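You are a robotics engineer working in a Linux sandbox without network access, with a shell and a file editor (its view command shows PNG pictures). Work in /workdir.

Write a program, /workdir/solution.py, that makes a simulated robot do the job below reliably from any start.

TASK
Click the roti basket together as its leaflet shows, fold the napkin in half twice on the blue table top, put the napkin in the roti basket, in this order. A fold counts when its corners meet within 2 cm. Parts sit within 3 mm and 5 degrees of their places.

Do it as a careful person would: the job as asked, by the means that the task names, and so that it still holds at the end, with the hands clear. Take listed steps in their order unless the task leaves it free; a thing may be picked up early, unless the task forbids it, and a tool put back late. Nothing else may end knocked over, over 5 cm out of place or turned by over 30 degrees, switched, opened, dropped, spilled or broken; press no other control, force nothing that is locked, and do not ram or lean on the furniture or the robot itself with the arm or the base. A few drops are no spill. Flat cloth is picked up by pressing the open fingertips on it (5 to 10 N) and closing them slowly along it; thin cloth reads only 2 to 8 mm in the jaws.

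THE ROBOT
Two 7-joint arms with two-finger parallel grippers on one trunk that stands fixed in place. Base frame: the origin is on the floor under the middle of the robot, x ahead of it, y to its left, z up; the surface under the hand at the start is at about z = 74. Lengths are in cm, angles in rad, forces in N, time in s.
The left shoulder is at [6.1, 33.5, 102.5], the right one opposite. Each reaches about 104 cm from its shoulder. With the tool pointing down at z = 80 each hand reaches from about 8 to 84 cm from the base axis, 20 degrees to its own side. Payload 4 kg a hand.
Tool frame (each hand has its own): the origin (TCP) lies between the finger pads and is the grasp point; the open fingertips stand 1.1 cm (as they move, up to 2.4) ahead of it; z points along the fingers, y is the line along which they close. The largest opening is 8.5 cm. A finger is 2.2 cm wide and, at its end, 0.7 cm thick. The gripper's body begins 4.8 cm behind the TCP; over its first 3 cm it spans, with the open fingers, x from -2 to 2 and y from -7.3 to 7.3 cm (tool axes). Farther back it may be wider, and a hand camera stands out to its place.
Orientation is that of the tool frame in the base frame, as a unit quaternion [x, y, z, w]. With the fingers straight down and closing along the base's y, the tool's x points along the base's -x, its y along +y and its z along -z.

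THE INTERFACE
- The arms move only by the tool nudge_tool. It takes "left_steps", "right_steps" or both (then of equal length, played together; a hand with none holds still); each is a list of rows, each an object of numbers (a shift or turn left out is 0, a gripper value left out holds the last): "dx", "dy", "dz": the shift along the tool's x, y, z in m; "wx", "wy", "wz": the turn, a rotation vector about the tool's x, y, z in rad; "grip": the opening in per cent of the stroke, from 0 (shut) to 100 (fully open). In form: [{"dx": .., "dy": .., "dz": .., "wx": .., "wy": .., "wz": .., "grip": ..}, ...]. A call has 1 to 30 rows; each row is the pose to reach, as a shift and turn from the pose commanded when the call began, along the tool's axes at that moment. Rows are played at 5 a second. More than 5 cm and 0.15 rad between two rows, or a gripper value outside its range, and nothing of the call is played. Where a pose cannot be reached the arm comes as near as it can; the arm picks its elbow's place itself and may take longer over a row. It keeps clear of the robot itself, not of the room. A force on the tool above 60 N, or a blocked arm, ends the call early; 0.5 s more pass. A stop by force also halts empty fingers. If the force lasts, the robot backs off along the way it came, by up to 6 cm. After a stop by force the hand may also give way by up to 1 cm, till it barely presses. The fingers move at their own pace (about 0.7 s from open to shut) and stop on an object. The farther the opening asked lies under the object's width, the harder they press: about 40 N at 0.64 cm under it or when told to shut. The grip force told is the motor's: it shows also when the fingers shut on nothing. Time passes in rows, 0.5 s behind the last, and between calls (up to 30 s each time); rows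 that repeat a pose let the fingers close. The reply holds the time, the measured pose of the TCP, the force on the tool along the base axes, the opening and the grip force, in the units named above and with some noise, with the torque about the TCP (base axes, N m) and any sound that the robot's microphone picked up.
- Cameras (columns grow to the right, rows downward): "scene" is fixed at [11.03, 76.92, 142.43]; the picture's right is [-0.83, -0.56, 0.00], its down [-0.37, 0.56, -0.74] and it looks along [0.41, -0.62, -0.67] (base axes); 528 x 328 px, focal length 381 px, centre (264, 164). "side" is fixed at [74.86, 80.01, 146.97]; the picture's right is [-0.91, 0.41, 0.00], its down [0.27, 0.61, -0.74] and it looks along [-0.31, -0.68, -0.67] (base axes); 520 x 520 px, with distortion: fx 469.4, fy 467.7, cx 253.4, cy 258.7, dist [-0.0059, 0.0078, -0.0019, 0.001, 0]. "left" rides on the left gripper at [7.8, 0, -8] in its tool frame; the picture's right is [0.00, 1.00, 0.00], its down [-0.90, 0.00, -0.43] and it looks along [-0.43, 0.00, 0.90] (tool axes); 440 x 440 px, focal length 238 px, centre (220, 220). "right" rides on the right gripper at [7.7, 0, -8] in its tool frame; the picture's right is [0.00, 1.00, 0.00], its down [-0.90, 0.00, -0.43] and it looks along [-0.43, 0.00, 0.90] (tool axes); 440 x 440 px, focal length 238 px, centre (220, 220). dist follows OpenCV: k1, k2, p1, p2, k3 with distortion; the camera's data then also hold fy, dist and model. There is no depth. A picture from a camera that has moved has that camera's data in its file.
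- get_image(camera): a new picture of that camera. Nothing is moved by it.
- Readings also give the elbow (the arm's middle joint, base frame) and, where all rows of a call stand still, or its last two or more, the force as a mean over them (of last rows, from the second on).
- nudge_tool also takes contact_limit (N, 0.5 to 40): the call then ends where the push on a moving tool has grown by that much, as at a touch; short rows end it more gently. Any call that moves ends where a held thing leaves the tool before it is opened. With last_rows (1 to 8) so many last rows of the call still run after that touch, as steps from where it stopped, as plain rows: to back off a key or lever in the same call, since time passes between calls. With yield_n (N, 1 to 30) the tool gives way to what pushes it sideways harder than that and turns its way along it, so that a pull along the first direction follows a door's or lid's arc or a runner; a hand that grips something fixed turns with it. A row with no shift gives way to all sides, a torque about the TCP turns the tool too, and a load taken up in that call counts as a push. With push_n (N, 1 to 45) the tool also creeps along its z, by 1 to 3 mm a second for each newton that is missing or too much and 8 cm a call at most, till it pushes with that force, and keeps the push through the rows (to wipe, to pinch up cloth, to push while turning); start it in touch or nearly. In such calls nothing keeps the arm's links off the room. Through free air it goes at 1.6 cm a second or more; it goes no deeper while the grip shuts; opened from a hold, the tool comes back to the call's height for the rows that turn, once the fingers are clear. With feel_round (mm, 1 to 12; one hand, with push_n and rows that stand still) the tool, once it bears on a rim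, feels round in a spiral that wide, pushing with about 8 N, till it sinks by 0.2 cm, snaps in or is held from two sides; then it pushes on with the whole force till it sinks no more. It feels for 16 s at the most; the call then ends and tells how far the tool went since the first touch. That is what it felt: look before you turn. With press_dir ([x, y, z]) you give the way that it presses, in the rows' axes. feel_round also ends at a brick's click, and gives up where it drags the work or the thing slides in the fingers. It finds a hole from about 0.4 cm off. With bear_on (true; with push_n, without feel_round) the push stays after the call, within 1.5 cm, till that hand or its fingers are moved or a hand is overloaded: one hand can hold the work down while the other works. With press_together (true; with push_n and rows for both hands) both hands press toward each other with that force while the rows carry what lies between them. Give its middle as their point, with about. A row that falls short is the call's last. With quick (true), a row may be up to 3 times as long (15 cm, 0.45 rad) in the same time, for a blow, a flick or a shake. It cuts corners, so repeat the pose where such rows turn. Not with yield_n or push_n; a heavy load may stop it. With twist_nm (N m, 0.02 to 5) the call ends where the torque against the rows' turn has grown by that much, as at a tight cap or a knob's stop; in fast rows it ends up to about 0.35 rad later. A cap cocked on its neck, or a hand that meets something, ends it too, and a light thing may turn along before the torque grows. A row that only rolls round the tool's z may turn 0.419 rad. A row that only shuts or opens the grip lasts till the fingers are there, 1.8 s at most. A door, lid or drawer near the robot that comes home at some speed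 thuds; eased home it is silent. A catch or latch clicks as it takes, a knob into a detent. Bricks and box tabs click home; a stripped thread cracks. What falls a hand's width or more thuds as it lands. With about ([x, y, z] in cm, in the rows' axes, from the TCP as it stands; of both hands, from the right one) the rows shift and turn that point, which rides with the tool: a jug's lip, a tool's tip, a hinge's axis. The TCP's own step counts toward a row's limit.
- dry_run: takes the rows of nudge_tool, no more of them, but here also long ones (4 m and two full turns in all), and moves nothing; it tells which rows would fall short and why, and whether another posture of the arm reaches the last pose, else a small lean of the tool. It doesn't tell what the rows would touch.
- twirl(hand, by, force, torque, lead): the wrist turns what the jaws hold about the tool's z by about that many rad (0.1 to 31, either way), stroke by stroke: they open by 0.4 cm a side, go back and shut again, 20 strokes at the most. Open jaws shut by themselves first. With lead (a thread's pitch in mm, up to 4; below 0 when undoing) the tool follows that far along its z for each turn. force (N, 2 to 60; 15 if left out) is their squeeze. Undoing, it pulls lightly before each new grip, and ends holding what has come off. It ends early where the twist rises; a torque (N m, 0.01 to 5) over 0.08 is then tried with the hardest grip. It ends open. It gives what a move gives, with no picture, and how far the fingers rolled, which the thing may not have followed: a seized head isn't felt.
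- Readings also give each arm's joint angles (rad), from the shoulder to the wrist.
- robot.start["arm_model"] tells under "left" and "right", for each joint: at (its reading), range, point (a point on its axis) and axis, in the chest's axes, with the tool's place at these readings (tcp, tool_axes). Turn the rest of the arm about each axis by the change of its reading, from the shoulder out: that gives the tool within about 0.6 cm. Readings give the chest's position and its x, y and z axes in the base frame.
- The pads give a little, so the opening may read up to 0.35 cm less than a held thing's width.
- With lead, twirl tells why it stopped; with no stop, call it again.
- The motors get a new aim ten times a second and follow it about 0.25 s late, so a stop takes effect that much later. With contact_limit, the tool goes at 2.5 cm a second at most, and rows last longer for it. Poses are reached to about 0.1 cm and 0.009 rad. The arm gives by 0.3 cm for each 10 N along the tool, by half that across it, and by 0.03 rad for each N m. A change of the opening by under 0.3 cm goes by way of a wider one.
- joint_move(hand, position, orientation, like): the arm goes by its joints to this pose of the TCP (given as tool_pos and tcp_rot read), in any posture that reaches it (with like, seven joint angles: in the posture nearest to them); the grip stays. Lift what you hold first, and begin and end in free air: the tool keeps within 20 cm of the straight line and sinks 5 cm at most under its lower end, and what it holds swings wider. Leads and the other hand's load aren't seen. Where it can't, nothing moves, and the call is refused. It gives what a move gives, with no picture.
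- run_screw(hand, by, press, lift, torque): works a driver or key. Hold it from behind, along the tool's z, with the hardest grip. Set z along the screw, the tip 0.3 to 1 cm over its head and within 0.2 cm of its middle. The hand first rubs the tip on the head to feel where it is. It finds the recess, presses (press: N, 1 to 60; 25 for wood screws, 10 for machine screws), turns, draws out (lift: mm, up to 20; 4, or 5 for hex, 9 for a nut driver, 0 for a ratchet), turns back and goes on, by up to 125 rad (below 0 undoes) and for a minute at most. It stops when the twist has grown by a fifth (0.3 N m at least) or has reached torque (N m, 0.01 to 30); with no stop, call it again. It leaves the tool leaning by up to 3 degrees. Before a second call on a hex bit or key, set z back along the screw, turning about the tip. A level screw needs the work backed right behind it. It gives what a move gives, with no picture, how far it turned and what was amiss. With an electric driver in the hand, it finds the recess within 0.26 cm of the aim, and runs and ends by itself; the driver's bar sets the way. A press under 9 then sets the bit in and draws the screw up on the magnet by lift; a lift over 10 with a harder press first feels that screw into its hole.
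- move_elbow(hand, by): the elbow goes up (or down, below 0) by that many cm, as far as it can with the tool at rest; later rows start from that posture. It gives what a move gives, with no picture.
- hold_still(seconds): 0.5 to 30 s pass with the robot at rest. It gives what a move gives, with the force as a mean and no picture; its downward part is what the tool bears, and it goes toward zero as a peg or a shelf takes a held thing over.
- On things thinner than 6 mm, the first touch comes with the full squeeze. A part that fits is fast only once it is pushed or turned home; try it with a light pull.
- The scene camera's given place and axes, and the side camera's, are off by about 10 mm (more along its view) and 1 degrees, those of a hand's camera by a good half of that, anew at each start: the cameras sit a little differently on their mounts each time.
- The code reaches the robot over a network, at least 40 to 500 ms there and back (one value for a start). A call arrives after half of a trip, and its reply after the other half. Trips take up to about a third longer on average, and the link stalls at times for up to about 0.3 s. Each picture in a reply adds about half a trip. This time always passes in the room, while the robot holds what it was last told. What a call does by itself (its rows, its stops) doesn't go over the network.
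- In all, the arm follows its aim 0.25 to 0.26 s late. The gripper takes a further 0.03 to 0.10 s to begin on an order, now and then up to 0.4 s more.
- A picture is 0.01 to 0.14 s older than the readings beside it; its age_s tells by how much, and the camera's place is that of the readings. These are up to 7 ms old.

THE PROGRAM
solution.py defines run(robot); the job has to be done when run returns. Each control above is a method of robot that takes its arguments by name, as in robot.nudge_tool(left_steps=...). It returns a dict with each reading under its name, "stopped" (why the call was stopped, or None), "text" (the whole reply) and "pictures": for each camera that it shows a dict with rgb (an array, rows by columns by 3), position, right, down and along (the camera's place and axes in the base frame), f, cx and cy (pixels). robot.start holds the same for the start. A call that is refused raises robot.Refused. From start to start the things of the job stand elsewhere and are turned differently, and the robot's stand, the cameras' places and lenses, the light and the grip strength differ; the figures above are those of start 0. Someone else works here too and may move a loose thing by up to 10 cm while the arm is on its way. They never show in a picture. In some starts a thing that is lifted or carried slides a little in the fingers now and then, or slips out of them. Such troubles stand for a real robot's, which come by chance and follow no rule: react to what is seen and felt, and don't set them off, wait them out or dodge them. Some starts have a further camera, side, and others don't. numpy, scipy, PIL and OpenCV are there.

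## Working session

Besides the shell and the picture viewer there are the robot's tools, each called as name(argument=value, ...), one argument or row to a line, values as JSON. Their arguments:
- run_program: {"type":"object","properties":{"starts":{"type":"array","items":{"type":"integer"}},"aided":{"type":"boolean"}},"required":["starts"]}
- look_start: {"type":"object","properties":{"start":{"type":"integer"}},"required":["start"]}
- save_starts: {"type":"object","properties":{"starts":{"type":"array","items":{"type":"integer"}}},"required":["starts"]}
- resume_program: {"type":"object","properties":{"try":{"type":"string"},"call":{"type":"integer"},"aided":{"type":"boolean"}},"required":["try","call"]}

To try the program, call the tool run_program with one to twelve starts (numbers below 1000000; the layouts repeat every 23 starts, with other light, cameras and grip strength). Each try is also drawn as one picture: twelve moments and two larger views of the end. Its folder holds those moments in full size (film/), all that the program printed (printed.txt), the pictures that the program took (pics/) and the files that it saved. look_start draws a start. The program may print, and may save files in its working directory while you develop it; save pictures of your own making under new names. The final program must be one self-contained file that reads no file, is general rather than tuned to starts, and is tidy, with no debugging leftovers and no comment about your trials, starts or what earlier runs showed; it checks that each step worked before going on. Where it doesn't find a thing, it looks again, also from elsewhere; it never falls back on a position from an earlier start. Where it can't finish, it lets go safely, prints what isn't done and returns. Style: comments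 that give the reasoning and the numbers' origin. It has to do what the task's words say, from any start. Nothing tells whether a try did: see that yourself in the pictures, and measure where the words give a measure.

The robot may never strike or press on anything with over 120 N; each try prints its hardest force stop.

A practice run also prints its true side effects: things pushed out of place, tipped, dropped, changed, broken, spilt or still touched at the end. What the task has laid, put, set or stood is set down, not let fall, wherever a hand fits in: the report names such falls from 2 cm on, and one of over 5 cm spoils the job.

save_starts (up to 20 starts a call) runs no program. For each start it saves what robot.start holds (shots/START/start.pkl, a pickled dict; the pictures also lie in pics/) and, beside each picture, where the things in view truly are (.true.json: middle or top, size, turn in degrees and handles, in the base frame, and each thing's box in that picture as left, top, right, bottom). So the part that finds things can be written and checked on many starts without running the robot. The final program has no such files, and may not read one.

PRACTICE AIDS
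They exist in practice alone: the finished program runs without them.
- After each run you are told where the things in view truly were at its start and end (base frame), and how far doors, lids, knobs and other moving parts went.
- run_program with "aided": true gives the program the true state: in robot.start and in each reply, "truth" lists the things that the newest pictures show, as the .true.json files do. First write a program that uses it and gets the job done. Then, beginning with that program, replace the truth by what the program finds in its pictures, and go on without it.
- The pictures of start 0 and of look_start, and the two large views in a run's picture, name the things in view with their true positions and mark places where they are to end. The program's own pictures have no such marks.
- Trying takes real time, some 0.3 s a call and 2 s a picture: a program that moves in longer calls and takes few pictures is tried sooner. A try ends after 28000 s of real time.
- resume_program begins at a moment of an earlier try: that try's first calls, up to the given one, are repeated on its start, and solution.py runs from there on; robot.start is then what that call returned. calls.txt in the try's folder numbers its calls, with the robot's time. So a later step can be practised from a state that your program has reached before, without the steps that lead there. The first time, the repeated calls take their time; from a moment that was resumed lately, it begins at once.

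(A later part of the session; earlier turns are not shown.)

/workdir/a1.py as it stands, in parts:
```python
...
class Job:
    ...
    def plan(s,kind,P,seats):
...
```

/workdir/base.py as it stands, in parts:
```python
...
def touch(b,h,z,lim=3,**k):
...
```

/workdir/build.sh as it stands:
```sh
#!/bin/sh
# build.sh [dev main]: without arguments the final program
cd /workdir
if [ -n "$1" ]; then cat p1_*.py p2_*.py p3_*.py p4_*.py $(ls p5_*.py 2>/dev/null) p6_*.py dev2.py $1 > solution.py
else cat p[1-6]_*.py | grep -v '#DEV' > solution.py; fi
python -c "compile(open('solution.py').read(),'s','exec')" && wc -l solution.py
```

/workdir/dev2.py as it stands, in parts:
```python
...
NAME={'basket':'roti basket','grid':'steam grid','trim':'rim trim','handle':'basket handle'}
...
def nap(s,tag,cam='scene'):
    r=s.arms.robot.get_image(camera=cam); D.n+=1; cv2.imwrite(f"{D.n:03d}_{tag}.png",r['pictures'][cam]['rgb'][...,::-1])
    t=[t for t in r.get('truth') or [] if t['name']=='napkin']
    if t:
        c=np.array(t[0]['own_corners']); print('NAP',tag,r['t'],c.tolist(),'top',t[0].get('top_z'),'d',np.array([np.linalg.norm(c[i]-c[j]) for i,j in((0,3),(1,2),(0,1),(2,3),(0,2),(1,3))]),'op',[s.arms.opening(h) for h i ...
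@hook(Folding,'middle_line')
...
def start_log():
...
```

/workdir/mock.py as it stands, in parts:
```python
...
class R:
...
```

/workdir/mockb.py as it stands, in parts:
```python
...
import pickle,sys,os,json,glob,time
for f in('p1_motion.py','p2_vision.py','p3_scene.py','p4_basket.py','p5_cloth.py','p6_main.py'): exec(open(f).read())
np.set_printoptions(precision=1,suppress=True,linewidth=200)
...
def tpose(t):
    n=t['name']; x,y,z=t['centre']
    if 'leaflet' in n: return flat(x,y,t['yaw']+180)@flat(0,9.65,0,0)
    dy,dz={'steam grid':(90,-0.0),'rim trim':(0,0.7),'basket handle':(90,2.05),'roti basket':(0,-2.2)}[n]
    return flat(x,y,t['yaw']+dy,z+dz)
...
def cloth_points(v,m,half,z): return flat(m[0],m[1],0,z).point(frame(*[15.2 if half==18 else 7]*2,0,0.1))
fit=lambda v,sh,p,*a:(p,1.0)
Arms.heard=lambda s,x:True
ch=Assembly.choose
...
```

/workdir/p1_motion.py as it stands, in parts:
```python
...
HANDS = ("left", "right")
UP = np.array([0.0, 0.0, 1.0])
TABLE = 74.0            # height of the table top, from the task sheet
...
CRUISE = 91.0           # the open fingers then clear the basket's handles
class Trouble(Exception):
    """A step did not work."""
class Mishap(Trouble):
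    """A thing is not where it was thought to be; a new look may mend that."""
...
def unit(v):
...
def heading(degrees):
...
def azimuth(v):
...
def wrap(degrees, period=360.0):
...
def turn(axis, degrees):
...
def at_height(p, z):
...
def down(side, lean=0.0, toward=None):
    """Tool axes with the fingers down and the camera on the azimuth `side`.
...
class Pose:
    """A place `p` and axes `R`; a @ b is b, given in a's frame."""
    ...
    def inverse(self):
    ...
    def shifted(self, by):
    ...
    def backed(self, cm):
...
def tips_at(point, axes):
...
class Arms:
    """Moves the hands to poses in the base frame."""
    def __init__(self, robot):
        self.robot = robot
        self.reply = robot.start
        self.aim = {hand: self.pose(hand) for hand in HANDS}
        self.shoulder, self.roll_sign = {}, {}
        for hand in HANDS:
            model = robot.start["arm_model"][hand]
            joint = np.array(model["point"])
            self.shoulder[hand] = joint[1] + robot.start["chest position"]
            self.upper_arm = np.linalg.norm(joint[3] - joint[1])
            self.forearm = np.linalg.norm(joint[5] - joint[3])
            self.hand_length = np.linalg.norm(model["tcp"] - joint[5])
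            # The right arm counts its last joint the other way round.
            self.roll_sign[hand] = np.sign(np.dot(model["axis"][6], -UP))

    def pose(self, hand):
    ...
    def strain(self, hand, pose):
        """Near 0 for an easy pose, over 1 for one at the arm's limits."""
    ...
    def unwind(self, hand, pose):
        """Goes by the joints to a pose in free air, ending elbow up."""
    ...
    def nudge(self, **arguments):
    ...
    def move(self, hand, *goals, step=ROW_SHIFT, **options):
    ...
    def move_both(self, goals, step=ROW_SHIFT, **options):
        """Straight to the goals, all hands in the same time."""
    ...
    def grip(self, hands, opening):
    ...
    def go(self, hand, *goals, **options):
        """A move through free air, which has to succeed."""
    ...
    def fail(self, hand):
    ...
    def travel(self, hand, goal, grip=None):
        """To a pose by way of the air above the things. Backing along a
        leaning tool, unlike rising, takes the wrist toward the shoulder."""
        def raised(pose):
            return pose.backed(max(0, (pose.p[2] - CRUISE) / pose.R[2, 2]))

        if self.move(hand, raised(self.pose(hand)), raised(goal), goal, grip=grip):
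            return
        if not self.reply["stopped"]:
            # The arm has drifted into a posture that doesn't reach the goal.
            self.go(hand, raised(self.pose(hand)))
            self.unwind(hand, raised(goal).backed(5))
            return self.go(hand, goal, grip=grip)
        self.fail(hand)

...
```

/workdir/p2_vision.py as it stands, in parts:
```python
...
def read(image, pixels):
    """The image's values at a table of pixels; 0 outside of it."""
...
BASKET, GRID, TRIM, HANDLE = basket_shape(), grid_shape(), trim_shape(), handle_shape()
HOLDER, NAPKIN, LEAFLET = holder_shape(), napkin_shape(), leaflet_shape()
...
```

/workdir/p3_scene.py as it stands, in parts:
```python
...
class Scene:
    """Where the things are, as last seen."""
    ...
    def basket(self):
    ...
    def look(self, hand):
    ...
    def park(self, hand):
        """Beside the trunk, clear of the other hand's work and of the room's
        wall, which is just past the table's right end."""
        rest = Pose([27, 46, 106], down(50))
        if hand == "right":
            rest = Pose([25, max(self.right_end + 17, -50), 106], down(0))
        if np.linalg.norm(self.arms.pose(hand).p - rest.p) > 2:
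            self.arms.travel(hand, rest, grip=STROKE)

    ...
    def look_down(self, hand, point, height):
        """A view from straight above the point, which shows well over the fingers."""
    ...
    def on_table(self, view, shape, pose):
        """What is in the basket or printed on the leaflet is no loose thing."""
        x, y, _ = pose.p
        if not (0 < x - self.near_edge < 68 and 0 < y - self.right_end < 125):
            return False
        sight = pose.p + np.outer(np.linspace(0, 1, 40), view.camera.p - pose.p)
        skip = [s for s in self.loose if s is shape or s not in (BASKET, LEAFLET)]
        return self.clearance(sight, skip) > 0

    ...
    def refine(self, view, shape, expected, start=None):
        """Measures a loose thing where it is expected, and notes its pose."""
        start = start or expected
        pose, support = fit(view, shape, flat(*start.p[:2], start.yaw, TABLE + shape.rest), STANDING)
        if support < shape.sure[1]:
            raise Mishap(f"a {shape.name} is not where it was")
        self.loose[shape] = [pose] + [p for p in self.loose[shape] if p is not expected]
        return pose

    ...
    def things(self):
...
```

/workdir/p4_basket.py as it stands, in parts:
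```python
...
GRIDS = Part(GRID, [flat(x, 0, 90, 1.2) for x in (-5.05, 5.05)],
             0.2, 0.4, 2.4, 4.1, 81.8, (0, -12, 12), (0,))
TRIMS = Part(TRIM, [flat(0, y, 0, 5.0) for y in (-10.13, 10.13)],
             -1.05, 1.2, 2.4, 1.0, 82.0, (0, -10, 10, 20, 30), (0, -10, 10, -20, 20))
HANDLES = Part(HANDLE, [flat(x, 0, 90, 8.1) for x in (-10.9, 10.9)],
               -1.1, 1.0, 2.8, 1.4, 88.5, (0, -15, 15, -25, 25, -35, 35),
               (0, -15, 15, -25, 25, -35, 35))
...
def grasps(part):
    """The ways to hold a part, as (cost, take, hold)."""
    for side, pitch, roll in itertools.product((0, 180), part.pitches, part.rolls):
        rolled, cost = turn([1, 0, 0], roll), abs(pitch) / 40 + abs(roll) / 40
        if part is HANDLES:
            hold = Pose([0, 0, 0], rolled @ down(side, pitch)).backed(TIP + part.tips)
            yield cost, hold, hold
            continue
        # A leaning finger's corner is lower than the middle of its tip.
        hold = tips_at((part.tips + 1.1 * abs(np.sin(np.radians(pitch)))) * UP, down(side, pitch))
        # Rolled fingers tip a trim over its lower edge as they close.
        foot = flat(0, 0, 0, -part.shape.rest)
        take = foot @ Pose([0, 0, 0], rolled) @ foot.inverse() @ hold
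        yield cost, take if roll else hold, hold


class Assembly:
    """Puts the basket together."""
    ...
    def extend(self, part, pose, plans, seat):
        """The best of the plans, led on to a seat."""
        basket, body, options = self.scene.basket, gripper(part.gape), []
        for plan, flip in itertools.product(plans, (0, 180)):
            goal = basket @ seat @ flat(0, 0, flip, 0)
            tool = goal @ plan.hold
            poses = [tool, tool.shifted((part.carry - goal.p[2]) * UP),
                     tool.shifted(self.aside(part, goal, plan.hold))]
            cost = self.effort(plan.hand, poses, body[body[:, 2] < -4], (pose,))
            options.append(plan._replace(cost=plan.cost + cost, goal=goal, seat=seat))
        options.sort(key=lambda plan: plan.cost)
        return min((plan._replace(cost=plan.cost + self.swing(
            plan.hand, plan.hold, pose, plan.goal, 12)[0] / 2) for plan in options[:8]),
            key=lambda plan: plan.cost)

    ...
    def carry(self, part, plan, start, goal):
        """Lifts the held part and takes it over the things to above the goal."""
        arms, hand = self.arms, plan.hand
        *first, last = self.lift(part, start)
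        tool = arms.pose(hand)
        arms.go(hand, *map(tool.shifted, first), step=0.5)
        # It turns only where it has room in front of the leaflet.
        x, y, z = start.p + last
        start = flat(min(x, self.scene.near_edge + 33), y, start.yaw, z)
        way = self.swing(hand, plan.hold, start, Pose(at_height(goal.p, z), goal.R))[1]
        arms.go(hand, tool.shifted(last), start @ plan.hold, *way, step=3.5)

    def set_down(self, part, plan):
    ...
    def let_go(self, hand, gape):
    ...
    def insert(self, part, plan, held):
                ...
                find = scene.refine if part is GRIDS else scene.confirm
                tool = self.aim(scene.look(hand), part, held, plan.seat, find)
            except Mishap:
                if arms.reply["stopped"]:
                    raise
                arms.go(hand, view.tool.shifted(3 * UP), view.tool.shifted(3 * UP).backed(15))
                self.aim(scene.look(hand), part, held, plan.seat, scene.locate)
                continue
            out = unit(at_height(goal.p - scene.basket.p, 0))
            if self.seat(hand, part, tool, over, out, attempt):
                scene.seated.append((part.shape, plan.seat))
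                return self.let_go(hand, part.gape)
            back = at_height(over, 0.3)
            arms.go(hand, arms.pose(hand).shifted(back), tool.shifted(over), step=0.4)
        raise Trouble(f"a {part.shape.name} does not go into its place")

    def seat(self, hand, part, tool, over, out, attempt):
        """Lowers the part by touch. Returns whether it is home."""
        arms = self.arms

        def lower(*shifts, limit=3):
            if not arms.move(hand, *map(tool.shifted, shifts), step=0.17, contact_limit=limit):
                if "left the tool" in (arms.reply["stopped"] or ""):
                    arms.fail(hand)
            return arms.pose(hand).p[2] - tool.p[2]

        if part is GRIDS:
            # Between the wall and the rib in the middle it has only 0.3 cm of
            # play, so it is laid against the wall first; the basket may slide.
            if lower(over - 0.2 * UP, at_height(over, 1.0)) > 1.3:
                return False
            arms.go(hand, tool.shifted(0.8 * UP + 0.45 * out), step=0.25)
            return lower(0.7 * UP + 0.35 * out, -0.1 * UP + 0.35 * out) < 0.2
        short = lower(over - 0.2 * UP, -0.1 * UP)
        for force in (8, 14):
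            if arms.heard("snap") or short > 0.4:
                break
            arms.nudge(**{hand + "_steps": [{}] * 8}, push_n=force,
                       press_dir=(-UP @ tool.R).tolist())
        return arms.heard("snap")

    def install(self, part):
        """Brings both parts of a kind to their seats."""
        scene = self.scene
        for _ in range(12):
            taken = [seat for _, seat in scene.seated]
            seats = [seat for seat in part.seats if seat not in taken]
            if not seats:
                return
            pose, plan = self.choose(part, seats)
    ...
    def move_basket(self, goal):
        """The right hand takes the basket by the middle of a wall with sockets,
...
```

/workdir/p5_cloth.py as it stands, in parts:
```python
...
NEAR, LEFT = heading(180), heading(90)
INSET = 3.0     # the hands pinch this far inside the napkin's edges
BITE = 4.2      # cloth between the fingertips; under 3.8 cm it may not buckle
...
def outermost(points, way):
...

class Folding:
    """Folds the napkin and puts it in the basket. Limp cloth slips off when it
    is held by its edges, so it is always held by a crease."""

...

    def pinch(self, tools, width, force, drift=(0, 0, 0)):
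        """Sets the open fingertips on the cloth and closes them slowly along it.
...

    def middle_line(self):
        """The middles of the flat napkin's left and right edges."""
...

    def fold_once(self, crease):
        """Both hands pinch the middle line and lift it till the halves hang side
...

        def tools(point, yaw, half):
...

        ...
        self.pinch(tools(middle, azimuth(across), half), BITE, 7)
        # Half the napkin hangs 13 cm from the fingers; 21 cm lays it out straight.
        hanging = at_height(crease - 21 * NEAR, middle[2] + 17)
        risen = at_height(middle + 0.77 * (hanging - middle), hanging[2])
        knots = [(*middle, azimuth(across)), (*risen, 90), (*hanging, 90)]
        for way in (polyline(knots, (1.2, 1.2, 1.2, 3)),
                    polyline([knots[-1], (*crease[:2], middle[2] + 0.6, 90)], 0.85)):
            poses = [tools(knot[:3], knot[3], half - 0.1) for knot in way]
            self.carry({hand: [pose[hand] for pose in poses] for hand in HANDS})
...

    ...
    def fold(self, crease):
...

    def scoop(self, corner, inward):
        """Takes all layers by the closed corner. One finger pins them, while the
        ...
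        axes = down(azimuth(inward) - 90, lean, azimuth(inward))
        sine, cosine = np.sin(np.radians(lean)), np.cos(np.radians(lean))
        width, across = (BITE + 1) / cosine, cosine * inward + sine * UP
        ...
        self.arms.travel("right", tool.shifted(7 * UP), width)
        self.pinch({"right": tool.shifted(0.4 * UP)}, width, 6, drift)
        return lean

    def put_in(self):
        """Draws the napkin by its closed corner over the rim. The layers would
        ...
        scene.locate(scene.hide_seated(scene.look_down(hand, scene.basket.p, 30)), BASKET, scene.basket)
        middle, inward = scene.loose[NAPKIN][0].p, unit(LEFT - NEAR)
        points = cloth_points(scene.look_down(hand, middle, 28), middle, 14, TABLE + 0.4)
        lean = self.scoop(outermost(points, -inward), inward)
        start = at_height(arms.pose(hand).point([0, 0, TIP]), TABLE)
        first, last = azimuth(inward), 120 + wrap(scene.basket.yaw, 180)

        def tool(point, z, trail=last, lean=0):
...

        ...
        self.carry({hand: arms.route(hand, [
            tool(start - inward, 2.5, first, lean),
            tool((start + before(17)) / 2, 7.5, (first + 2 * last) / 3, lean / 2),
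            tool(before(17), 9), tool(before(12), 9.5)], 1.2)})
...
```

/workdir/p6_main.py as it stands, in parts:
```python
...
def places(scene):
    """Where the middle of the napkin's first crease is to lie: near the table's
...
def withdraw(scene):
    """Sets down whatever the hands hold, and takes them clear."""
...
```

```bash
cd /workdir && python - <<'E'
def sub(f,a,b):
    s=open(f).read(); assert s.count(a)==1,(f,a,s.count(a)); open(f,'w').write(s.replace(a,b))
# p1
sub('p1_motion.py','''        self.reply = robot.start
        self.aim =''','''        self.reply = robot.start
        self.snaps = 0      # how many times a part was heard to snap in
        self.aim =''')
sub('p1_motion.py','''        self.aim = {hand: self.pose(hand) for hand in HANDS}

    def play(''','''        self.aim = {hand: self.pose(hand) for hand in HANDS}
        self.snaps += any("heard" in line and "snap" in line
                          for line in self.reply["text"].splitlines())

    def play(''')
s=open('p1_motion.py').read()
s=s[:s.index('        if self.move(hand, raised(self.pose(hand)), raised(goal), goal, grip=grip):')]+'''        there = self.move(hand, raised(self.pose(hand)), raised(goal), goal, grip=grip)
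        if self.reply["stopped"]:
            self.fail(hand)
        # The arm may have drifted into a posture that doesn't reach the goal,
        # or flipped its shoulder over, whose first joint then soon runs out.
        if not there or self.reply[hand + "_joint angles"][1] < -0.4:
            self.go(hand, raised(self.pose(hand)))
            self.unwind(hand, raised(goal).backed(5))
            self.go(hand, goal, grip=grip)
'''
open('p1_motion.py','w').write(s)
# p3
sub('p3_scene.py','''        """Beside the trunk, clear of the other hand's work and of the room's
        wall, which is just past the table's right end."""
        rest = Pose([27, 46, 106], down(50))
        if hand == "right":
            rest = Pose([25, max(self.right_end + 17, -50), 106], down(0))
''','''        """Clear of the other hand's work and of the room's wall, which is just
        past the table's right end. Nearer to the trunk the upper arm would
        stand upright, where the shoulder can flip over."""
        rest = Pose([42, 54, 105], down(30))
        if hand == "right":
            rest = Pose([42, max(self.right_end + 17, -52), 105], down(0))
''')
sub('p3_scene.py','''        if not (0 < x - self.near_edge < 68 and 0 < y - self.right_end < 125):
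            return False
''','''        front = 30 if shape is LEAFLET else 0   # the leaflet stands behind the work
        if not (front < x - self.near_edge < 68 and 0 < y - self.right_end < 125):
            return False
''')
sub('p3_scene.py','''        if support < shape.sure[1]:
            raise Mishap(f"a {shape.name} is not where it was")
        self.loose''','''        # From near by a grid's holes are sharp, and one row off they fit half.
        if support < (0.55 if shape is GRID else shape.sure[1]):
            raise Mishap(f"a {shape.name} is not where it was")
        self.loose''')
# p4
sub('p4_basket.py','''        rolled, cost = turn([1, 0, 0], roll), abs(pitch) / 40 + abs(roll) / 40
''','''        # A camera that hangs low looks along the part and misses a slide.
        cost = (abs(pitch) + abs(roll)) / 40 + max(0, -pitch - 15) / 25
        rolled = turn([1, 0, 0], roll)
''')
sub('p4_basket.py','''        arms.go(hand, tool.shifted(last), start @ plan.hold, *way, step=3.5)
''','''        if not arms.move(hand, tool.shifted(last), start @ plan.hold, *way, step=3.5):
            if arms.reply["stopped"]:
                arms.fail(hand)
            arms.travel(hand, way[-1])
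''')
s=open('p4_basket.py').read()
a=s.index('            out = unit(at_height(goal.p - scene.basket.p, 0))\n            if self.seat(')
b=s.index('    def install(self, part):')
s=s[:a]+'''            out = unit(at_height(goal.p - scene.basket.p, 0))
            if self.seat(hand, part, tool, over, out, attempt):
                scene.seated.append((part.shape, plan.seat))
                return self.let_go(hand, part.gape)
            back = at_height(over, 0.3)
            arms.go(hand, arms.pose(hand).shifted(back), tool.shifted(over), step=0.4)
        raise Trouble(f"a {part.shape.name} does not go into its place")

    def seat(self, hand, part, tool, over, out, attempt):
        """Lowers the part by touch. Returns whether it is home."""
        arms, snaps = self.arms, self.arms.snaps

        def short():
            if "left the tool" in (arms.reply["stopped"] or ""):
                arms.fail(hand)
            return arms.pose(hand).p[2] - tool.p[2]

        def lower(*shifts, limit=3):
            arms.move(hand, *map(tool.shifted, shifts), step=0.17, contact_limit=limit)
            return short()

        if part is GRIDS:
            # Between the wall and the rib in the middle it has only 0.3 cm of
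            # play, so it is laid against the wall first; the basket may slide.
            if lower(over - 0.2 * UP, at_height(over, 1.0)) > 1.3:
                return False
            arms.go(hand, tool.shifted(0.8 * UP + 0.45 * out), step=0.25)
            return lower(0.7 * UP + 0.28 * out, -0.1 * UP + 0.28 * out) < 0.2
        if lower(over - 0.2 * UP, -0.1 * UP) > 0.4 and arms.snaps == snaps:
            # It stands on an edge. A plain push would twist it out of the pads.
            arms.nudge(**{hand + "_steps": [{}] * 4}, push_n=10, feel_round=min(3 + attempt, 5),
                       press_dir=(-UP @ tool.R).tolist())
        if short() < 0.4 and arms.snaps == snaps:
            # It snaps at under 10 N, for which the arm gives 0.3 cm.
            lower(arms.pose(hand).p - tool.p - 0.6 * UP, limit=14)
        if arms.snaps == snaps:
            arms.nudge(**{hand + "_steps": [{}]})   # a late snap is told with the next call
        return arms.snaps > snaps

'''+s[b:]
open('p4_basket.py','w').write(s)
sub('dev2.py',"print('NAP',tag,r['t']","print('NAP',tag,s.arms.reply['t']")
sub('mockb.py',"Arms.heard=lambda s,x:True","Assembly.seat=lambda s,hand,part,tool,*a:s.arms.move(hand,tool) or True")
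E
cat > m1.py <<'E'
def final(scene):
    T={}
    for cam in('scene','left','right'):
        r=scene.arms.robot.get_image(camera=cam)
        for t in r.get('truth') or []:
            if 'centre' in t: T[t['name'],tuple(t['centre'])]=t
    B=[t for t in T.values() if t['name']=='roti basket']
    for part in(GRIDS,TRIMS,HANDLES):
        for t in T.values():
            if B and t['name']==NAME[part.shape.name]:
                e=min(((tpose(B[0])@seat).inverse()@tpose(t) for seat in part.seats),key=lambda e:np.linalg.norm(e.p)); print('FINAL',part.shape.name,e.p,round(wrap(e.yaw,180)),t['tilt'])
def run(robot):
    start_log(); scene=Scene(Arms(robot)); A,F=Assembly(scene),Folding(scene)
    for st in (scene.first_look,lambda:A.install(GRIDS),lambda:A.install(TRIMS),lambda:A.move_basket(places(scene)[1]),lambda:A.install(HANDLES),lambda:(F.fold(places(scene)[0]),F.put_in())):
        try: st()
        except Exception as e:
            traceback.print_exc(file=sys.stdout); print('FAIL',e)
            try: withdraw(scene)
            except Exception: traceback.print_exc(file=sys.stdout)
    withdraw(scene); nap(F,'end'); final(scene); print('DONE',scene.arms.reply['t'])
E
sed -i 's/self.arms.reply\[.t.\]/self.arms.reply["t"]/' dev2.py
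time python mockb.py $(seq 0 22) 2>&1 | cut -c1-140 | grep -v "grid \|trim " | head -120
```

```text
## 0 E 35.2 leaflet 1 F [ 54.5 -31.9]
  handle left  cost  2.17 at [68.  26.8]    0 lean x 25 y 31 cam  -15->-112 to [ 65.4 -33.2  82.1]  -97  0.4s
      take [ 53.7  47.8 -65. ] [ 54.6  53.7 -52.8] {'basket': np.float64(36.4), 'leaflet': np.float64(7.8), 'handle': np.float64(3.7)} goal 
  handle left  cost  1.13 at [68.  33.8]    0 lean x 15 y 14 cam   -4->-101 to [ 43.7 -30.6  82.1]  -97  0.1s
   cloth []
   STRAIN 1 (49, 'right') (np.float64(0.97), array([ 74.8, -32.1,  91. ]), array([71.8, 91.4, 78.1]))
## 1 E 35.2 leaflet 1 F [ 56.6 -42.4]
  handle right cost  1.14 at [68.  16.8]    0 lean x 35 y  0 cam    0-> -97 to [ 67.4 -43.7  82.1]  -97  0.4s
  handle right cost  1.54 at [68.  23.8]    0 lean x 15 y 34 cam   -9->  74 to [ 45.7 -41.1  82.1]   83  0.1s
   cloth []
## 2 E 35.2 leaflet 1 F [ 53.3 -28.2]
      take [44.1 32.5 29.2] [45.6 43.3 29.2] {'basket': np.float64(52.7), 'leaflet': np.float64(18.8), 'handle': np.float64(5.2)} goal [39.9
  handle left  cost  1.71 at [68.  26.8]    0 lean x 15 y 34 cam   -9->-106 to [ 64.1 -29.5  82.1]  -97  0.5s
  handle left  cost  0.69 at [68.  33.8]    0 lean x 15 y  0 cam    0-> -97 to [ 42.4 -26.8  82.1]  -97  0.2s
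   cloth []
## 3 E 40.2 leaflet 1 F [ 58.3 -32.2]
      take [49.5 39.3 -7.7] [50.9 49.  -7.7] {'basket': np.float64(39.4), 'leaflet': np.float64(20.8), 'handle': np.float64(5.2)} goal [  46
      take [ 49.5  39.2 -38.4] [ 50.8  48.9 -38.4] {'basket': np.float64(60.0), 'leaflet': np.float64(26.0), 'handle': np.float64(12.1)} goa
  handle left  cost  3.57 at [73.  36.8]    0 lean x 25 y 31 cam  -15->-112 to [ 69.1 -33.5  82.1]  -97  0.4s
      take [ 55.1  42.  -57.4] [ 56.   47.3 -44. ] {'basket': np.float64(46.7), 'leaflet': np.float64(9.4), 'handle': np.float64(3.7)} goal 
  handle left  cost  1.17 at [73.  43.8]    0 lean x 15 y 14 cam   -4->-101 to [ 47.4 -30.8  82.1]  -97  0.1s
   cloth []
   STRAIN 1 (101, 'left') (np.float64(0.96), array([ 69.2, -32.9,  89.5]), array([71.7, 41.3, 58.3]))
## 4 E 30.200000000000003 leaflet 1 F [ 53.7 -36.9]
  handle right cost  1.34 at [63.  21.8]    0 lean x 15 y 14 cam  176->  79 to [ 64.5 -38.3  82.1]  -97  0.4s
  handle left  cost  1.46 at [63.  28.7]    0 lean x 15 y 14 cam   -4->-101 to [ 42.9 -35.6  82.1]  -97  0.1s
   cloth []
## 5 E 30.200000000000003 leaflet 1 F [ 50.6 -26. ]
      take [44.3 32.7 -1. ] [45.7 43.5 -1. ] {'basket': np.float64(57.7), 'leaflet': np.float64(20.8), 'handle': np.float64(6.7)} goal [  35
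  handle left  cost  1.56 at [63.  36.8]    0 lean x 15 y 24 cam   -6->-103 to [ 61.4 -27.3  82.1]  -97  0.4s
  handle left  cost  0.65 at [63.  43.8]    0 lean x  0 y 15 cam    0-> -97 to [ 39.7 -24.7  82.1]  -97  0.1s
   cloth []
## 6 E 40.2 leaflet 0 F [ 58.3 -32.2]
      take [  70.    68.8 -114.2] [  70.6   75.6 -111.2] {'basket': np.float64(0.4), 'leaflet': np.float64(22.9), 'handle': np.float64(22.9)
  handle left  cost  3.47 at [73.  36.8]    0 lean x 25 y 31 cam  -15->-112 to [ 69.1 -33.5  82.1]  -97  0.3s
      take [ 55.1  41.9 -57.5] [ 55.9  47.3 -44. ] {'basket': np.float64(46.7), 'leaflet': np.float64(80.9), 'handle': np.float64(3.6)} goal
  handle left  cost  1.17 at [73.  43.7]    0 lean x 15 y 14 cam   -4->-101 to [ 47.4 -30.8  82.1]  -97  0.1s
   cloth []
   STRAIN 1 (101, 'left') (np.float64(0.95), array([ 69.2, -32.9,  89.5]), array([71.7, 41.2, 58.2]))
## 7 E 35.2 leaflet 1 F [ 55.4 -34.5]
  handle right cost  2.29 at [68.  26.8]    0 lean x 25 y 23 cam  169->  72 to [ 66.2 -35.8  82.1]  -97  0.6s
      take [  68.3   32.8 -128.1] [  69.4   43.2 -128.8] {'basket': np.float64(41.3), 'leaflet': np.float64(11.3), 'handle': np.float64(3.8)
  handle left  cost  1.24 at [68.  33.8]    0 lean x 15 y 14 cam   -4->-101 to [ 44.6 -33.2  82.1]  -97  0.2s
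   cloth []
## 8 E 35.2 leaflet 1 F [ 55.9 -35.9]
  handle right cost  2.23 at [68.  26.8]    0 lean x 25 y 23 cam  169->  72 to [ 66.7 -37.2  82.1]  -97  0.6s
      take [  68.    31.9 -127.5] [  69.    42.3 -128.3] {'basket': np.float64(42.7), 'leaflet': np.float64(8.7), 'handle': np.float64(3.7)}
  handle left  cost  1.46 at [68.  33.7]    0 lean x 15 y 14 cam   -4->-101 to [ 45.1 -34.5  82.1]  -97  0.2s
   cloth []
## 9 E 40.2 leaflet 1 F [ 59.9 -36.9]
      take [ 65.8  39.3 -69. ] [ 66.5  46.4 -68.7] {'basket': np.float64(5.8), 'leaflet': np.float64(4.4), 'handle': np.float64(24.1)} goal 
  handle right cost  2.29 at [73.  21.8]    0 lean x 25 y 23 cam  169->  72 to [ 70.7 -38.2  82.1]  -97  0.6s
      take [  68.8   34.  -138.2] [  69.9   44.5 -137.3] {'basket': np.float64(38.8), 'leaflet': np.float64(14.3), 'handle': np.float64(3.8)
  handle left  cost  1.64 at [73.  28.8]    0 lean x 25 y 14 cam   -7->-104 to [ 49.  -35.6  82.1]  -97  0.2s
   cloth []
## 10 E 25.200000000000003 leaflet 1 F [ 52.6 -31.9]
  handle right cost  1.43 at [58.  26.8]    0 lean x 15 y 14 cam  176->  79 to [ 63.4 -33.2  82.1]  -97  0.7s
  handle left  cost  1.11 at [58.  33.8]    0 lean x 15 y  0 cam    0-> -97 to [ 41.8 -30.6  82.1]  -97  0.2s
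   cloth []
## 11 E 35.2 leaflet 1 F [ 55.8 -40. ]
  handle right cost  1.14 at [68.  16.8]    0 lean x 35 y  0 cam    0-> -97 to [ 66.6 -41.4  82.1]  -97  0.6s
  handle right cost  1.54 at [68.  23.8]    0 lean x 15 y 34 cam   -9->  74 to [ 44.9 -38.7  82.1]   83  0.2s
   cloth []
## 12 E 30.200000000000003 leaflet 1 F [ 53.7 -36.9]
  handle right cost  1.30 at [63.  21.8]    0 lean x 15 y 14 cam  176->  79 to [ 64.5 -38.2  82.1]  -97  0.5s
  handle left  cost  1.47 at [63.  28.8]    0 lean x 15 y 14 cam   -4->-101 to [ 42.9 -35.6  82.1]  -97  0.1s
   cloth []
## 13 E 40.2 leaflet 1 F [ 61.4 -41.9]
      take [68.3 47.4 80.9] [68.9 54.6 81.4] {'basket': np.float64(4.1), 'leaflet': np.float64(5.6), 'handle': np.float64(31.7)} goal [38.3 
  handle right cost  1.64 at [73.  16.8]    0 lean x 25 y 14 cam   -7->-104 to [ 72.2 -43.2  82.1]  -97  0.6s
  handle right cost  1.81 at [73.  23.8]    0 lean x 25 y 31 cam  -15->  68 to [ 50.6 -40.6  82.1]   83  0.1s
   cloth [(1, 'r', 1.51, [56.0, -46.0, 91.0], [71.0, 120.0, -95.0])]
   STRAIN 1 (107, 'right') (np.float64(1.51), array([ 56.1, -46.3,  91. ]), array([ 70.9, 120.2, -95. ]))
## 14 E 35.2 leaflet 0 F [ 54.5 -31.9]
  handle left  cost  2.15 at [68.  26.8]    0 lean x 25 y 31 cam  -15->-112 to [ 65.4 -33.2  82.1]  -97  0.5s
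      take [ 53.5  47.7 -65.3] [ 54.4  53.6 -53.1] {'basket': np.float64(36.4), 'leaflet': np.float64(80.9), 'handle': np.float64(3.7)} goal
  handle left  cost  1.13 at [68.  33.8]    0 lean x 15 y 14 cam   -4->-101 to [ 43.7 -30.6  82.1]  -97  0.1s
   cloth []
## 15 E 30.200000000000003 leaflet 0 F [ 51.9 -30.1]
  handle right cost  1.77 at [63.  26.8]    0 lean x 15 y 24 cam  174->  77 to [ 62.8 -31.4  82.1]  -97  0.7s
  handle left  cost  0.76 at [63.  33.8]    0 lean x 15 y  0 cam    0-> -97 to [ 41.1 -28.8  82.1]  -97  0.1s
   cloth []
## 16 E 35.2 leaflet 0 F [ 54.7 -32.4]
  handle left  cost  2.22 at [68.  26.8]    0 lean x 25 y 31 cam  -15->-112 to [ 65.5 -33.7  82.1]  -97  0.6s
      take [ 53.5  47.7 -65.1] [ 54.4  53.7 -52.9] {'basket': np.float64(36.9), 'leaflet': np.float64(80.9), 'handle': np.float64(3.7)} goal
  handle left  cost  1.14 at [68.  33.8]    0 lean x 15 y 14 cam   -4->-101 to [ 43.9 -31.1  82.1]  -97  0.2s
   cloth []
## 17 E 40.2 leaflet 0 F [ 59.9 -36.9]
  handle right cost  2.26 at [73.  21.8]    0 lean x 25 y 23 cam  169->  72 to [ 70.7 -38.2  82.1]  -97  0.4s
      take [  68.2   32.5 -137.8] [  69.3   42.9 -136.9] {'basket': np.float64(38.8), 'leaflet': np.float64(83.9), 'handle': np.float64(3.8)
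  handle left  cost  1.63 at [73.  28.8]    0 lean x 25 y 14 cam   -7->-104 to [ 49.  -35.6  82.1]  -97  0.1s
   cloth []
## 18 E 25.200000000000003 leaflet 1 F [ 53.7 -36.9]
  handle right cost  1.12 at [58.  21.8]    0 lean x 25 y  0 cam    0-> -97 to [ 64.5 -38.3  82.1]  -97  0.4s
  handle right cost  1.39 at [58.  28.7]    0 lean x 15 y 24 cam   -6->  77 to [ 42.9 -35.6  82.1]   83  0.1s
   cloth []
## 19 E 35.2 leaflet 1 F [ 56.2 -36.9]
  handle right cost  1.90 at [68.  21.8]    0 lean x 25 y 14 cam  173->  76 to [ 67.1 -38.3  82.1]  -97  0.6s
  handle left  cost  1.50 at [68.  28.7]    0 lean x 15 y 24 cam   -6->-103 to [ 45.4 -35.6  82.1]  -97  0.2s
   cloth []
## 20 E 25.200000000000003 leaflet 1 F [ 50.9 -26.9]
  handle left  cost  1.59 at [58.  31.8]    0 lean x 15 y 34 cam   -9->-106 to [ 61.7 -28.2  82.1]  -97  0.6s
  handle left  cost  0.67 at [58.  38.8]    0 lean x  0 y 15 cam    0-> -97 to [ 40.1 -25.6  82.1]  -97  0.2s
   cloth []
## 21 E 25.200000000000003 leaflet 1 F [ 53.7 -36.9]
  handle right cost  1.13 at [58.  21.8]    0 lean x 15 y 14 cam   -4->-101 to [ 64.5 -38.3  82.1]  -97  0.4s
  handle right cost  1.40 at [58.  28.7]    0 lean x 15 y 24 cam   -6->  77 to [ 42.9 -35.6  82.1]   83  0.1s
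   cloth []
## 22 E 35.2 leaflet 1 F [ 54.5 -31.9]
  handle left  cost  2.18 at [68.  26.8]    0 lean x 25 y 31 cam  -15->-112 to [ 65.4 -33.3  82.1]  -97  0.4s
      take [ 53.6  47.8 -65. ] [ 54.6  53.8 -52.8] {'basket': np.float64(36.4), 'leaflet': np.float64(10.7), 'handle': np.float64(3.6)} goal
  handle left  cost  1.14 at [68.  33.7]    0 lean x 15 y 14 cam   -4->-101 to [ 43.7 -30.6  82.1]  -97  0.1s
   cloth []
real	1m12.802s
user	1m12.713s
sys	0m0.108s
```

```bash
cd /workdir && python - <<'E'
def sub(f,a,b):
    s=open(f).read(); assert s.count(a)==1,(f,a,s.count(a)); open(f,'w').write(s.replace(a,b))
sub('p1_motion.py','''        """To a pose by way of the air above the things. Backing along a
        leaning tool, unlike rising, takes the wrist toward the shoulder."""
        def raised(pose):
            return pose.backed(max(0, (pose.p[2] - CRUISE) / pose.R[2, 2]))
''','''        """To a pose by way of the air above the things. The hand backs along
        its fingers, or rises and rights itself if that is easier on the arm."""
        def raised(pose):
            if pose.p[2] >= CRUISE:
                return pose
            return min(pose.backed((pose.p[2] - CRUISE) / pose.R[2, 2]),
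                       Pose(at_height(pose.p, CRUISE), down(pose.yaw)),
                       key=lambda way: max(0.85, self.strain(hand, way)))
''')
sub('p3_scene.py','''            rest = Pose([42, max(self.right_end + 17, -52), 105], down(0))
''','''            rest = Pose([28, max(self.right_end + 17, -52), 107], down(0, -25))
''')
sub('p3_scene.py','''        past the table's right end. Nearer to the trunk the upper arm would
        stand upright, where the shoulder can flip over."""''','''        past the table's right end. The wrist stays well ahead: with the upper
        arm upright, the shoulder can flip over."""''')
sub('p4_basket.py','''            poses = [tool, tool.shifted((part.carry - goal.p[2]) * UP),
''','''            poses = [tool, tool.backed(4.5), tool.shifted((part.carry - goal.p[2]) * UP),
''')
E
time python mockb.py $(seq 0 22) 2>&1 | cut -c1-140 | grep -v "grid \|trim \|  take\|cloth \[\]" | grep "##\|STRAIN\|cloth\|cost  [3-9]\|Error" | tr '\n' ' ' | sed 's/## /\n/g; s/np.float64//g' | cut -c1-250; sh build.sh m1.py
```

```text
0 E 35.2 leaflet 1 F [ 54.5 -31.9]    STRAIN 1 (49, 'right') ((0.97), array([ 74.8, -32.1,  91. ]), array([71.8, 91.4, 78.1])) 
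1 E 35.2 leaflet 1 F [ 56.6 -42.4] 
2 E 35.2 leaflet 1 F [ 53.3 -28.2] 
3 E 40.2 leaflet 1 F [ 58.3 -32.2]   handle left  cost  3.57 at [73.  36.8]    0 lean x 25 y 31 cam  -15->-112 to [ 69.1 -33.5  82.1]  -97  0.4s    STRAIN 1 (101, 'left') ((0.96), array([ 69.2, -32.9,  89.5]), array([71.7, 41.3, 58.3])) 
4 E 30.200000000000003 leaflet 1 F [ 53.7 -36.9] 
5 E 30.200000000000003 leaflet 1 F [ 50.6 -26. ] 
6 E 40.2 leaflet 0 F [ 58.3 -32.2]   handle left  cost  3.47 at [73.  36.8]    0 lean x 25 y 31 cam  -15->-112 to [ 69.1 -33.5  82.1]  -97  0.4s    STRAIN 1 (101, 'left') ((0.95), array([ 69.2, -32.9,  89.5]), array([71.7, 41.2, 58.2])) 
7 E 35.2 leaflet 1 F [ 55.4 -34.5] 
8 E 35.2 leaflet 1 F [ 55.9 -35.9] 
9 E 40.2 leaflet 1 F [ 59.9 -36.9] 
10 E 25.200000000000003 leaflet 1 F [ 52.6 -31.9] 
11 E 35.2 leaflet 1 F [ 55.8 -40. ] 
12 E 30.200000000000003 leaflet 1 F [ 53.7 -36.9] 
13 E 40.2 leaflet 1 F [ 61.4 -41.9] 
14 E 35.2 leaflet 0 F [ 54.5 -31.9] 
15 E 30.200000000000003 leaflet 0 F [ 51.9 -30.1] 
16 E 35.2 leaflet 0 F [ 54.7 -32.4] 
17 E 40.2 leaflet 0 F [ 59.9 -36.9] 
18 E 25.200000000000003 leaflet 1 F [ 53.7 -36.9] 
19 E 35.2 leaflet 1 F [ 56.2 -36.9] 
20 E 25.200000000000003 leaflet 1 F [ 50.9 -26.9] 
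21 E 25.200000000000003 leaflet 1 F [ 53.7 -36.9] 
22 E 35.2 leaflet 1 F [ 54.5 -31.9] 
1731 solution.py
real	1m18.137s
user	1m18.113s
sys	0m0.141s
```

```bash
cd /workdir && python - <<'E'
def sub(f,a,b):
    s=open(f).read(); assert s.count(a)==1,(f,a,s.count(a)); open(f,'w').write(s.replace(a,b))
sub('p5_cloth.py','''    def middle_line(self):''','''    def retried(self, take):
        """A pinch that comes up empty leaves the cloth lying, so it is tried
        again after a new look."""
        arms = self.arms
        for _ in range(3):
            try:
                return take()
            except Mishap as mishap:
                print(f"{mishap}; looking again")
                low = [hand for hand in HANDS if arms.pose(hand).p[2] < TABLE + 5]
                if low:
                    arms.grip(low, BITE)
                    arms.move_both({hand: arms.pose(hand).shifted(6 * UP) for hand in low}, 1.5)
        raise Trouble("the napkin could not be picked up")

    def middle_line(self):''')
s=open('p5_cloth.py').read()
a=s.index('    def fold_once(self, crease):'); b=s.index('        # Half the napkin hangs 13 cm')
s=s[:a]+'''    def take_middle(self):
        """Pinches both ends of the middle line. Returns its middle, its heading
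        and how far the hands are from the middle."""
        left, right = self.middle_line()
        middle, yaw = (left + right) / 2, azimuth(left - right)
        half = np.linalg.norm(left - right) / 2 - INSET
        for hand in HANDS[::-1]:
            self.arms.travel(hand, both_ends(middle + 9 * UP, yaw, half)[hand], BITE)
        self.pinch(both_ends(middle, yaw, half), BITE, 7)
        return middle, yaw, half

    def fold_once(self, crease):
        """Both hands lift the middle line till the halves hang side by side,
        then draw them down flat, with the crease's middle at `crease`. The
        right hand keeps its hold; returns how far from the middle that is."""
        arms = self.arms
        middle, yaw, half = self.retried(self.take_middle)
'''+s[b:]
s=s.replace("knots = [(*middle, azimuth(across)), (*risen, 90), (*hanging, 90)]","knots = [(*middle, yaw), (*risen, 90), (*hanging, 90)]")
s=s.replace("poses = [tools(knot[:3], knot[3], half - 0.1) for knot in way]","poses = [both_ends(knot[:3], knot[3], half - 0.1) for knot in way]")
s=s.replace('''class Folding:
''','''def both_ends(middle, yaw, half):
    """The hands on a line with this heading, their cameras outward."""
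    return {hand: tips_at(middle + half * heading(yaw + side), down(yaw + side))
            for hand, side in zip(HANDS, (0, 180))}


class Folding:
''')
a=s.index('    def scoop(self, corner, inward):'); b=s.index('        sine, cosine = ')
s=s[:a]+'''    def scoop(self):
        """Takes all layers by the closed corner. One finger pins them, while the
        other one, which is lower, comes in along the table from 1 cm outside."""
        middle, inward, lean = self.scene.loose[NAPKIN][0].p, DIAGONAL, SCOOP_LEAN
        view = self.scene.look_down("right", middle, 28)
        corner = outermost(cloth_points(view, middle, 14, TABLE + 0.4), -inward)
        axes = down(azimuth(inward) - 90, lean, azimuth(inward))
'''+s[b:]
s=s.replace("        self.pinch({\"right\": tool.shifted(0.4 * UP)}, width, 6, drift)\n        return lean\n","        self.pinch({\"right\": tool.shifted(0.4 * UP)}, width, 6, drift)\n")
s=s.replace('''        middle, inward = scene.loose[NAPKIN][0].p, unit(LEFT - NEAR)
        points = cloth_points(scene.look_down(hand, middle, 28), middle, 14, TABLE + 0.4)
        lean = self.scoop(outermost(points, -inward), inward)
''','''        self.retried(self.scoop)
''')
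s=s.replace("first, last = azimuth(inward), 120","first, last = azimuth(DIAGONAL), 120").replace("tool(start - inward, 2.5, first, lean),","tool(start - DIAGONAL, 2.5, first, SCOOP_LEAN),").replace("(first + 2 * last) / 3, lean / 2),","(first + 2 * last) / 3, SCOOP_LEAN / 2),")
s=s.replace('''INSET = 3.0 ''','''DIAGONAL = unit(LEFT - NEAR)    # from the folded napkin's closed corner inward
SCOOP_LEAN = 10
INSET = 3.0 ''')
open('p5_cloth.py','w').write(s)
E
python mockb.py 0 13 | grep -v "grid \|trim \|  take" | cut -c1-150; sh build.sh m1.py
```

```text
## 0 E 35.2 leaflet 1 F [ 54.5 -31.9]
  handle left  cost  2.17 at [68.  26.8]    0 lean x 25 y 31 cam  -15->-112 to [ 65.4 -33.2  82.1]  -97  0.6s
  handle left  cost  1.13 at [68.  33.8]    0 lean x 15 y 14 cam   -4->-101 to [ 43.7 -30.6  82.1]  -97  0.1s
   cloth []
   STRAIN 1 (49, 'right') (np.float64(0.97), array([ 74.8, -32.1,  91. ]), array([71.8, 91.4, 78.1]))
## 13 E 40.2 leaflet 1 F [ 61.4 -41.9]
  handle right cost  1.64 at [73.  16.8]    0 lean x 25 y 14 cam   -7->-104 to [ 72.2 -43.2  82.1]  -97  0.6s
  handle right cost  1.87 at [73.  23.8]    0 lean x 25 y 31 cam  -15->  68 to [ 50.6 -40.6  82.1]   83  0.2s
   cloth []
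1754 solution.py
```

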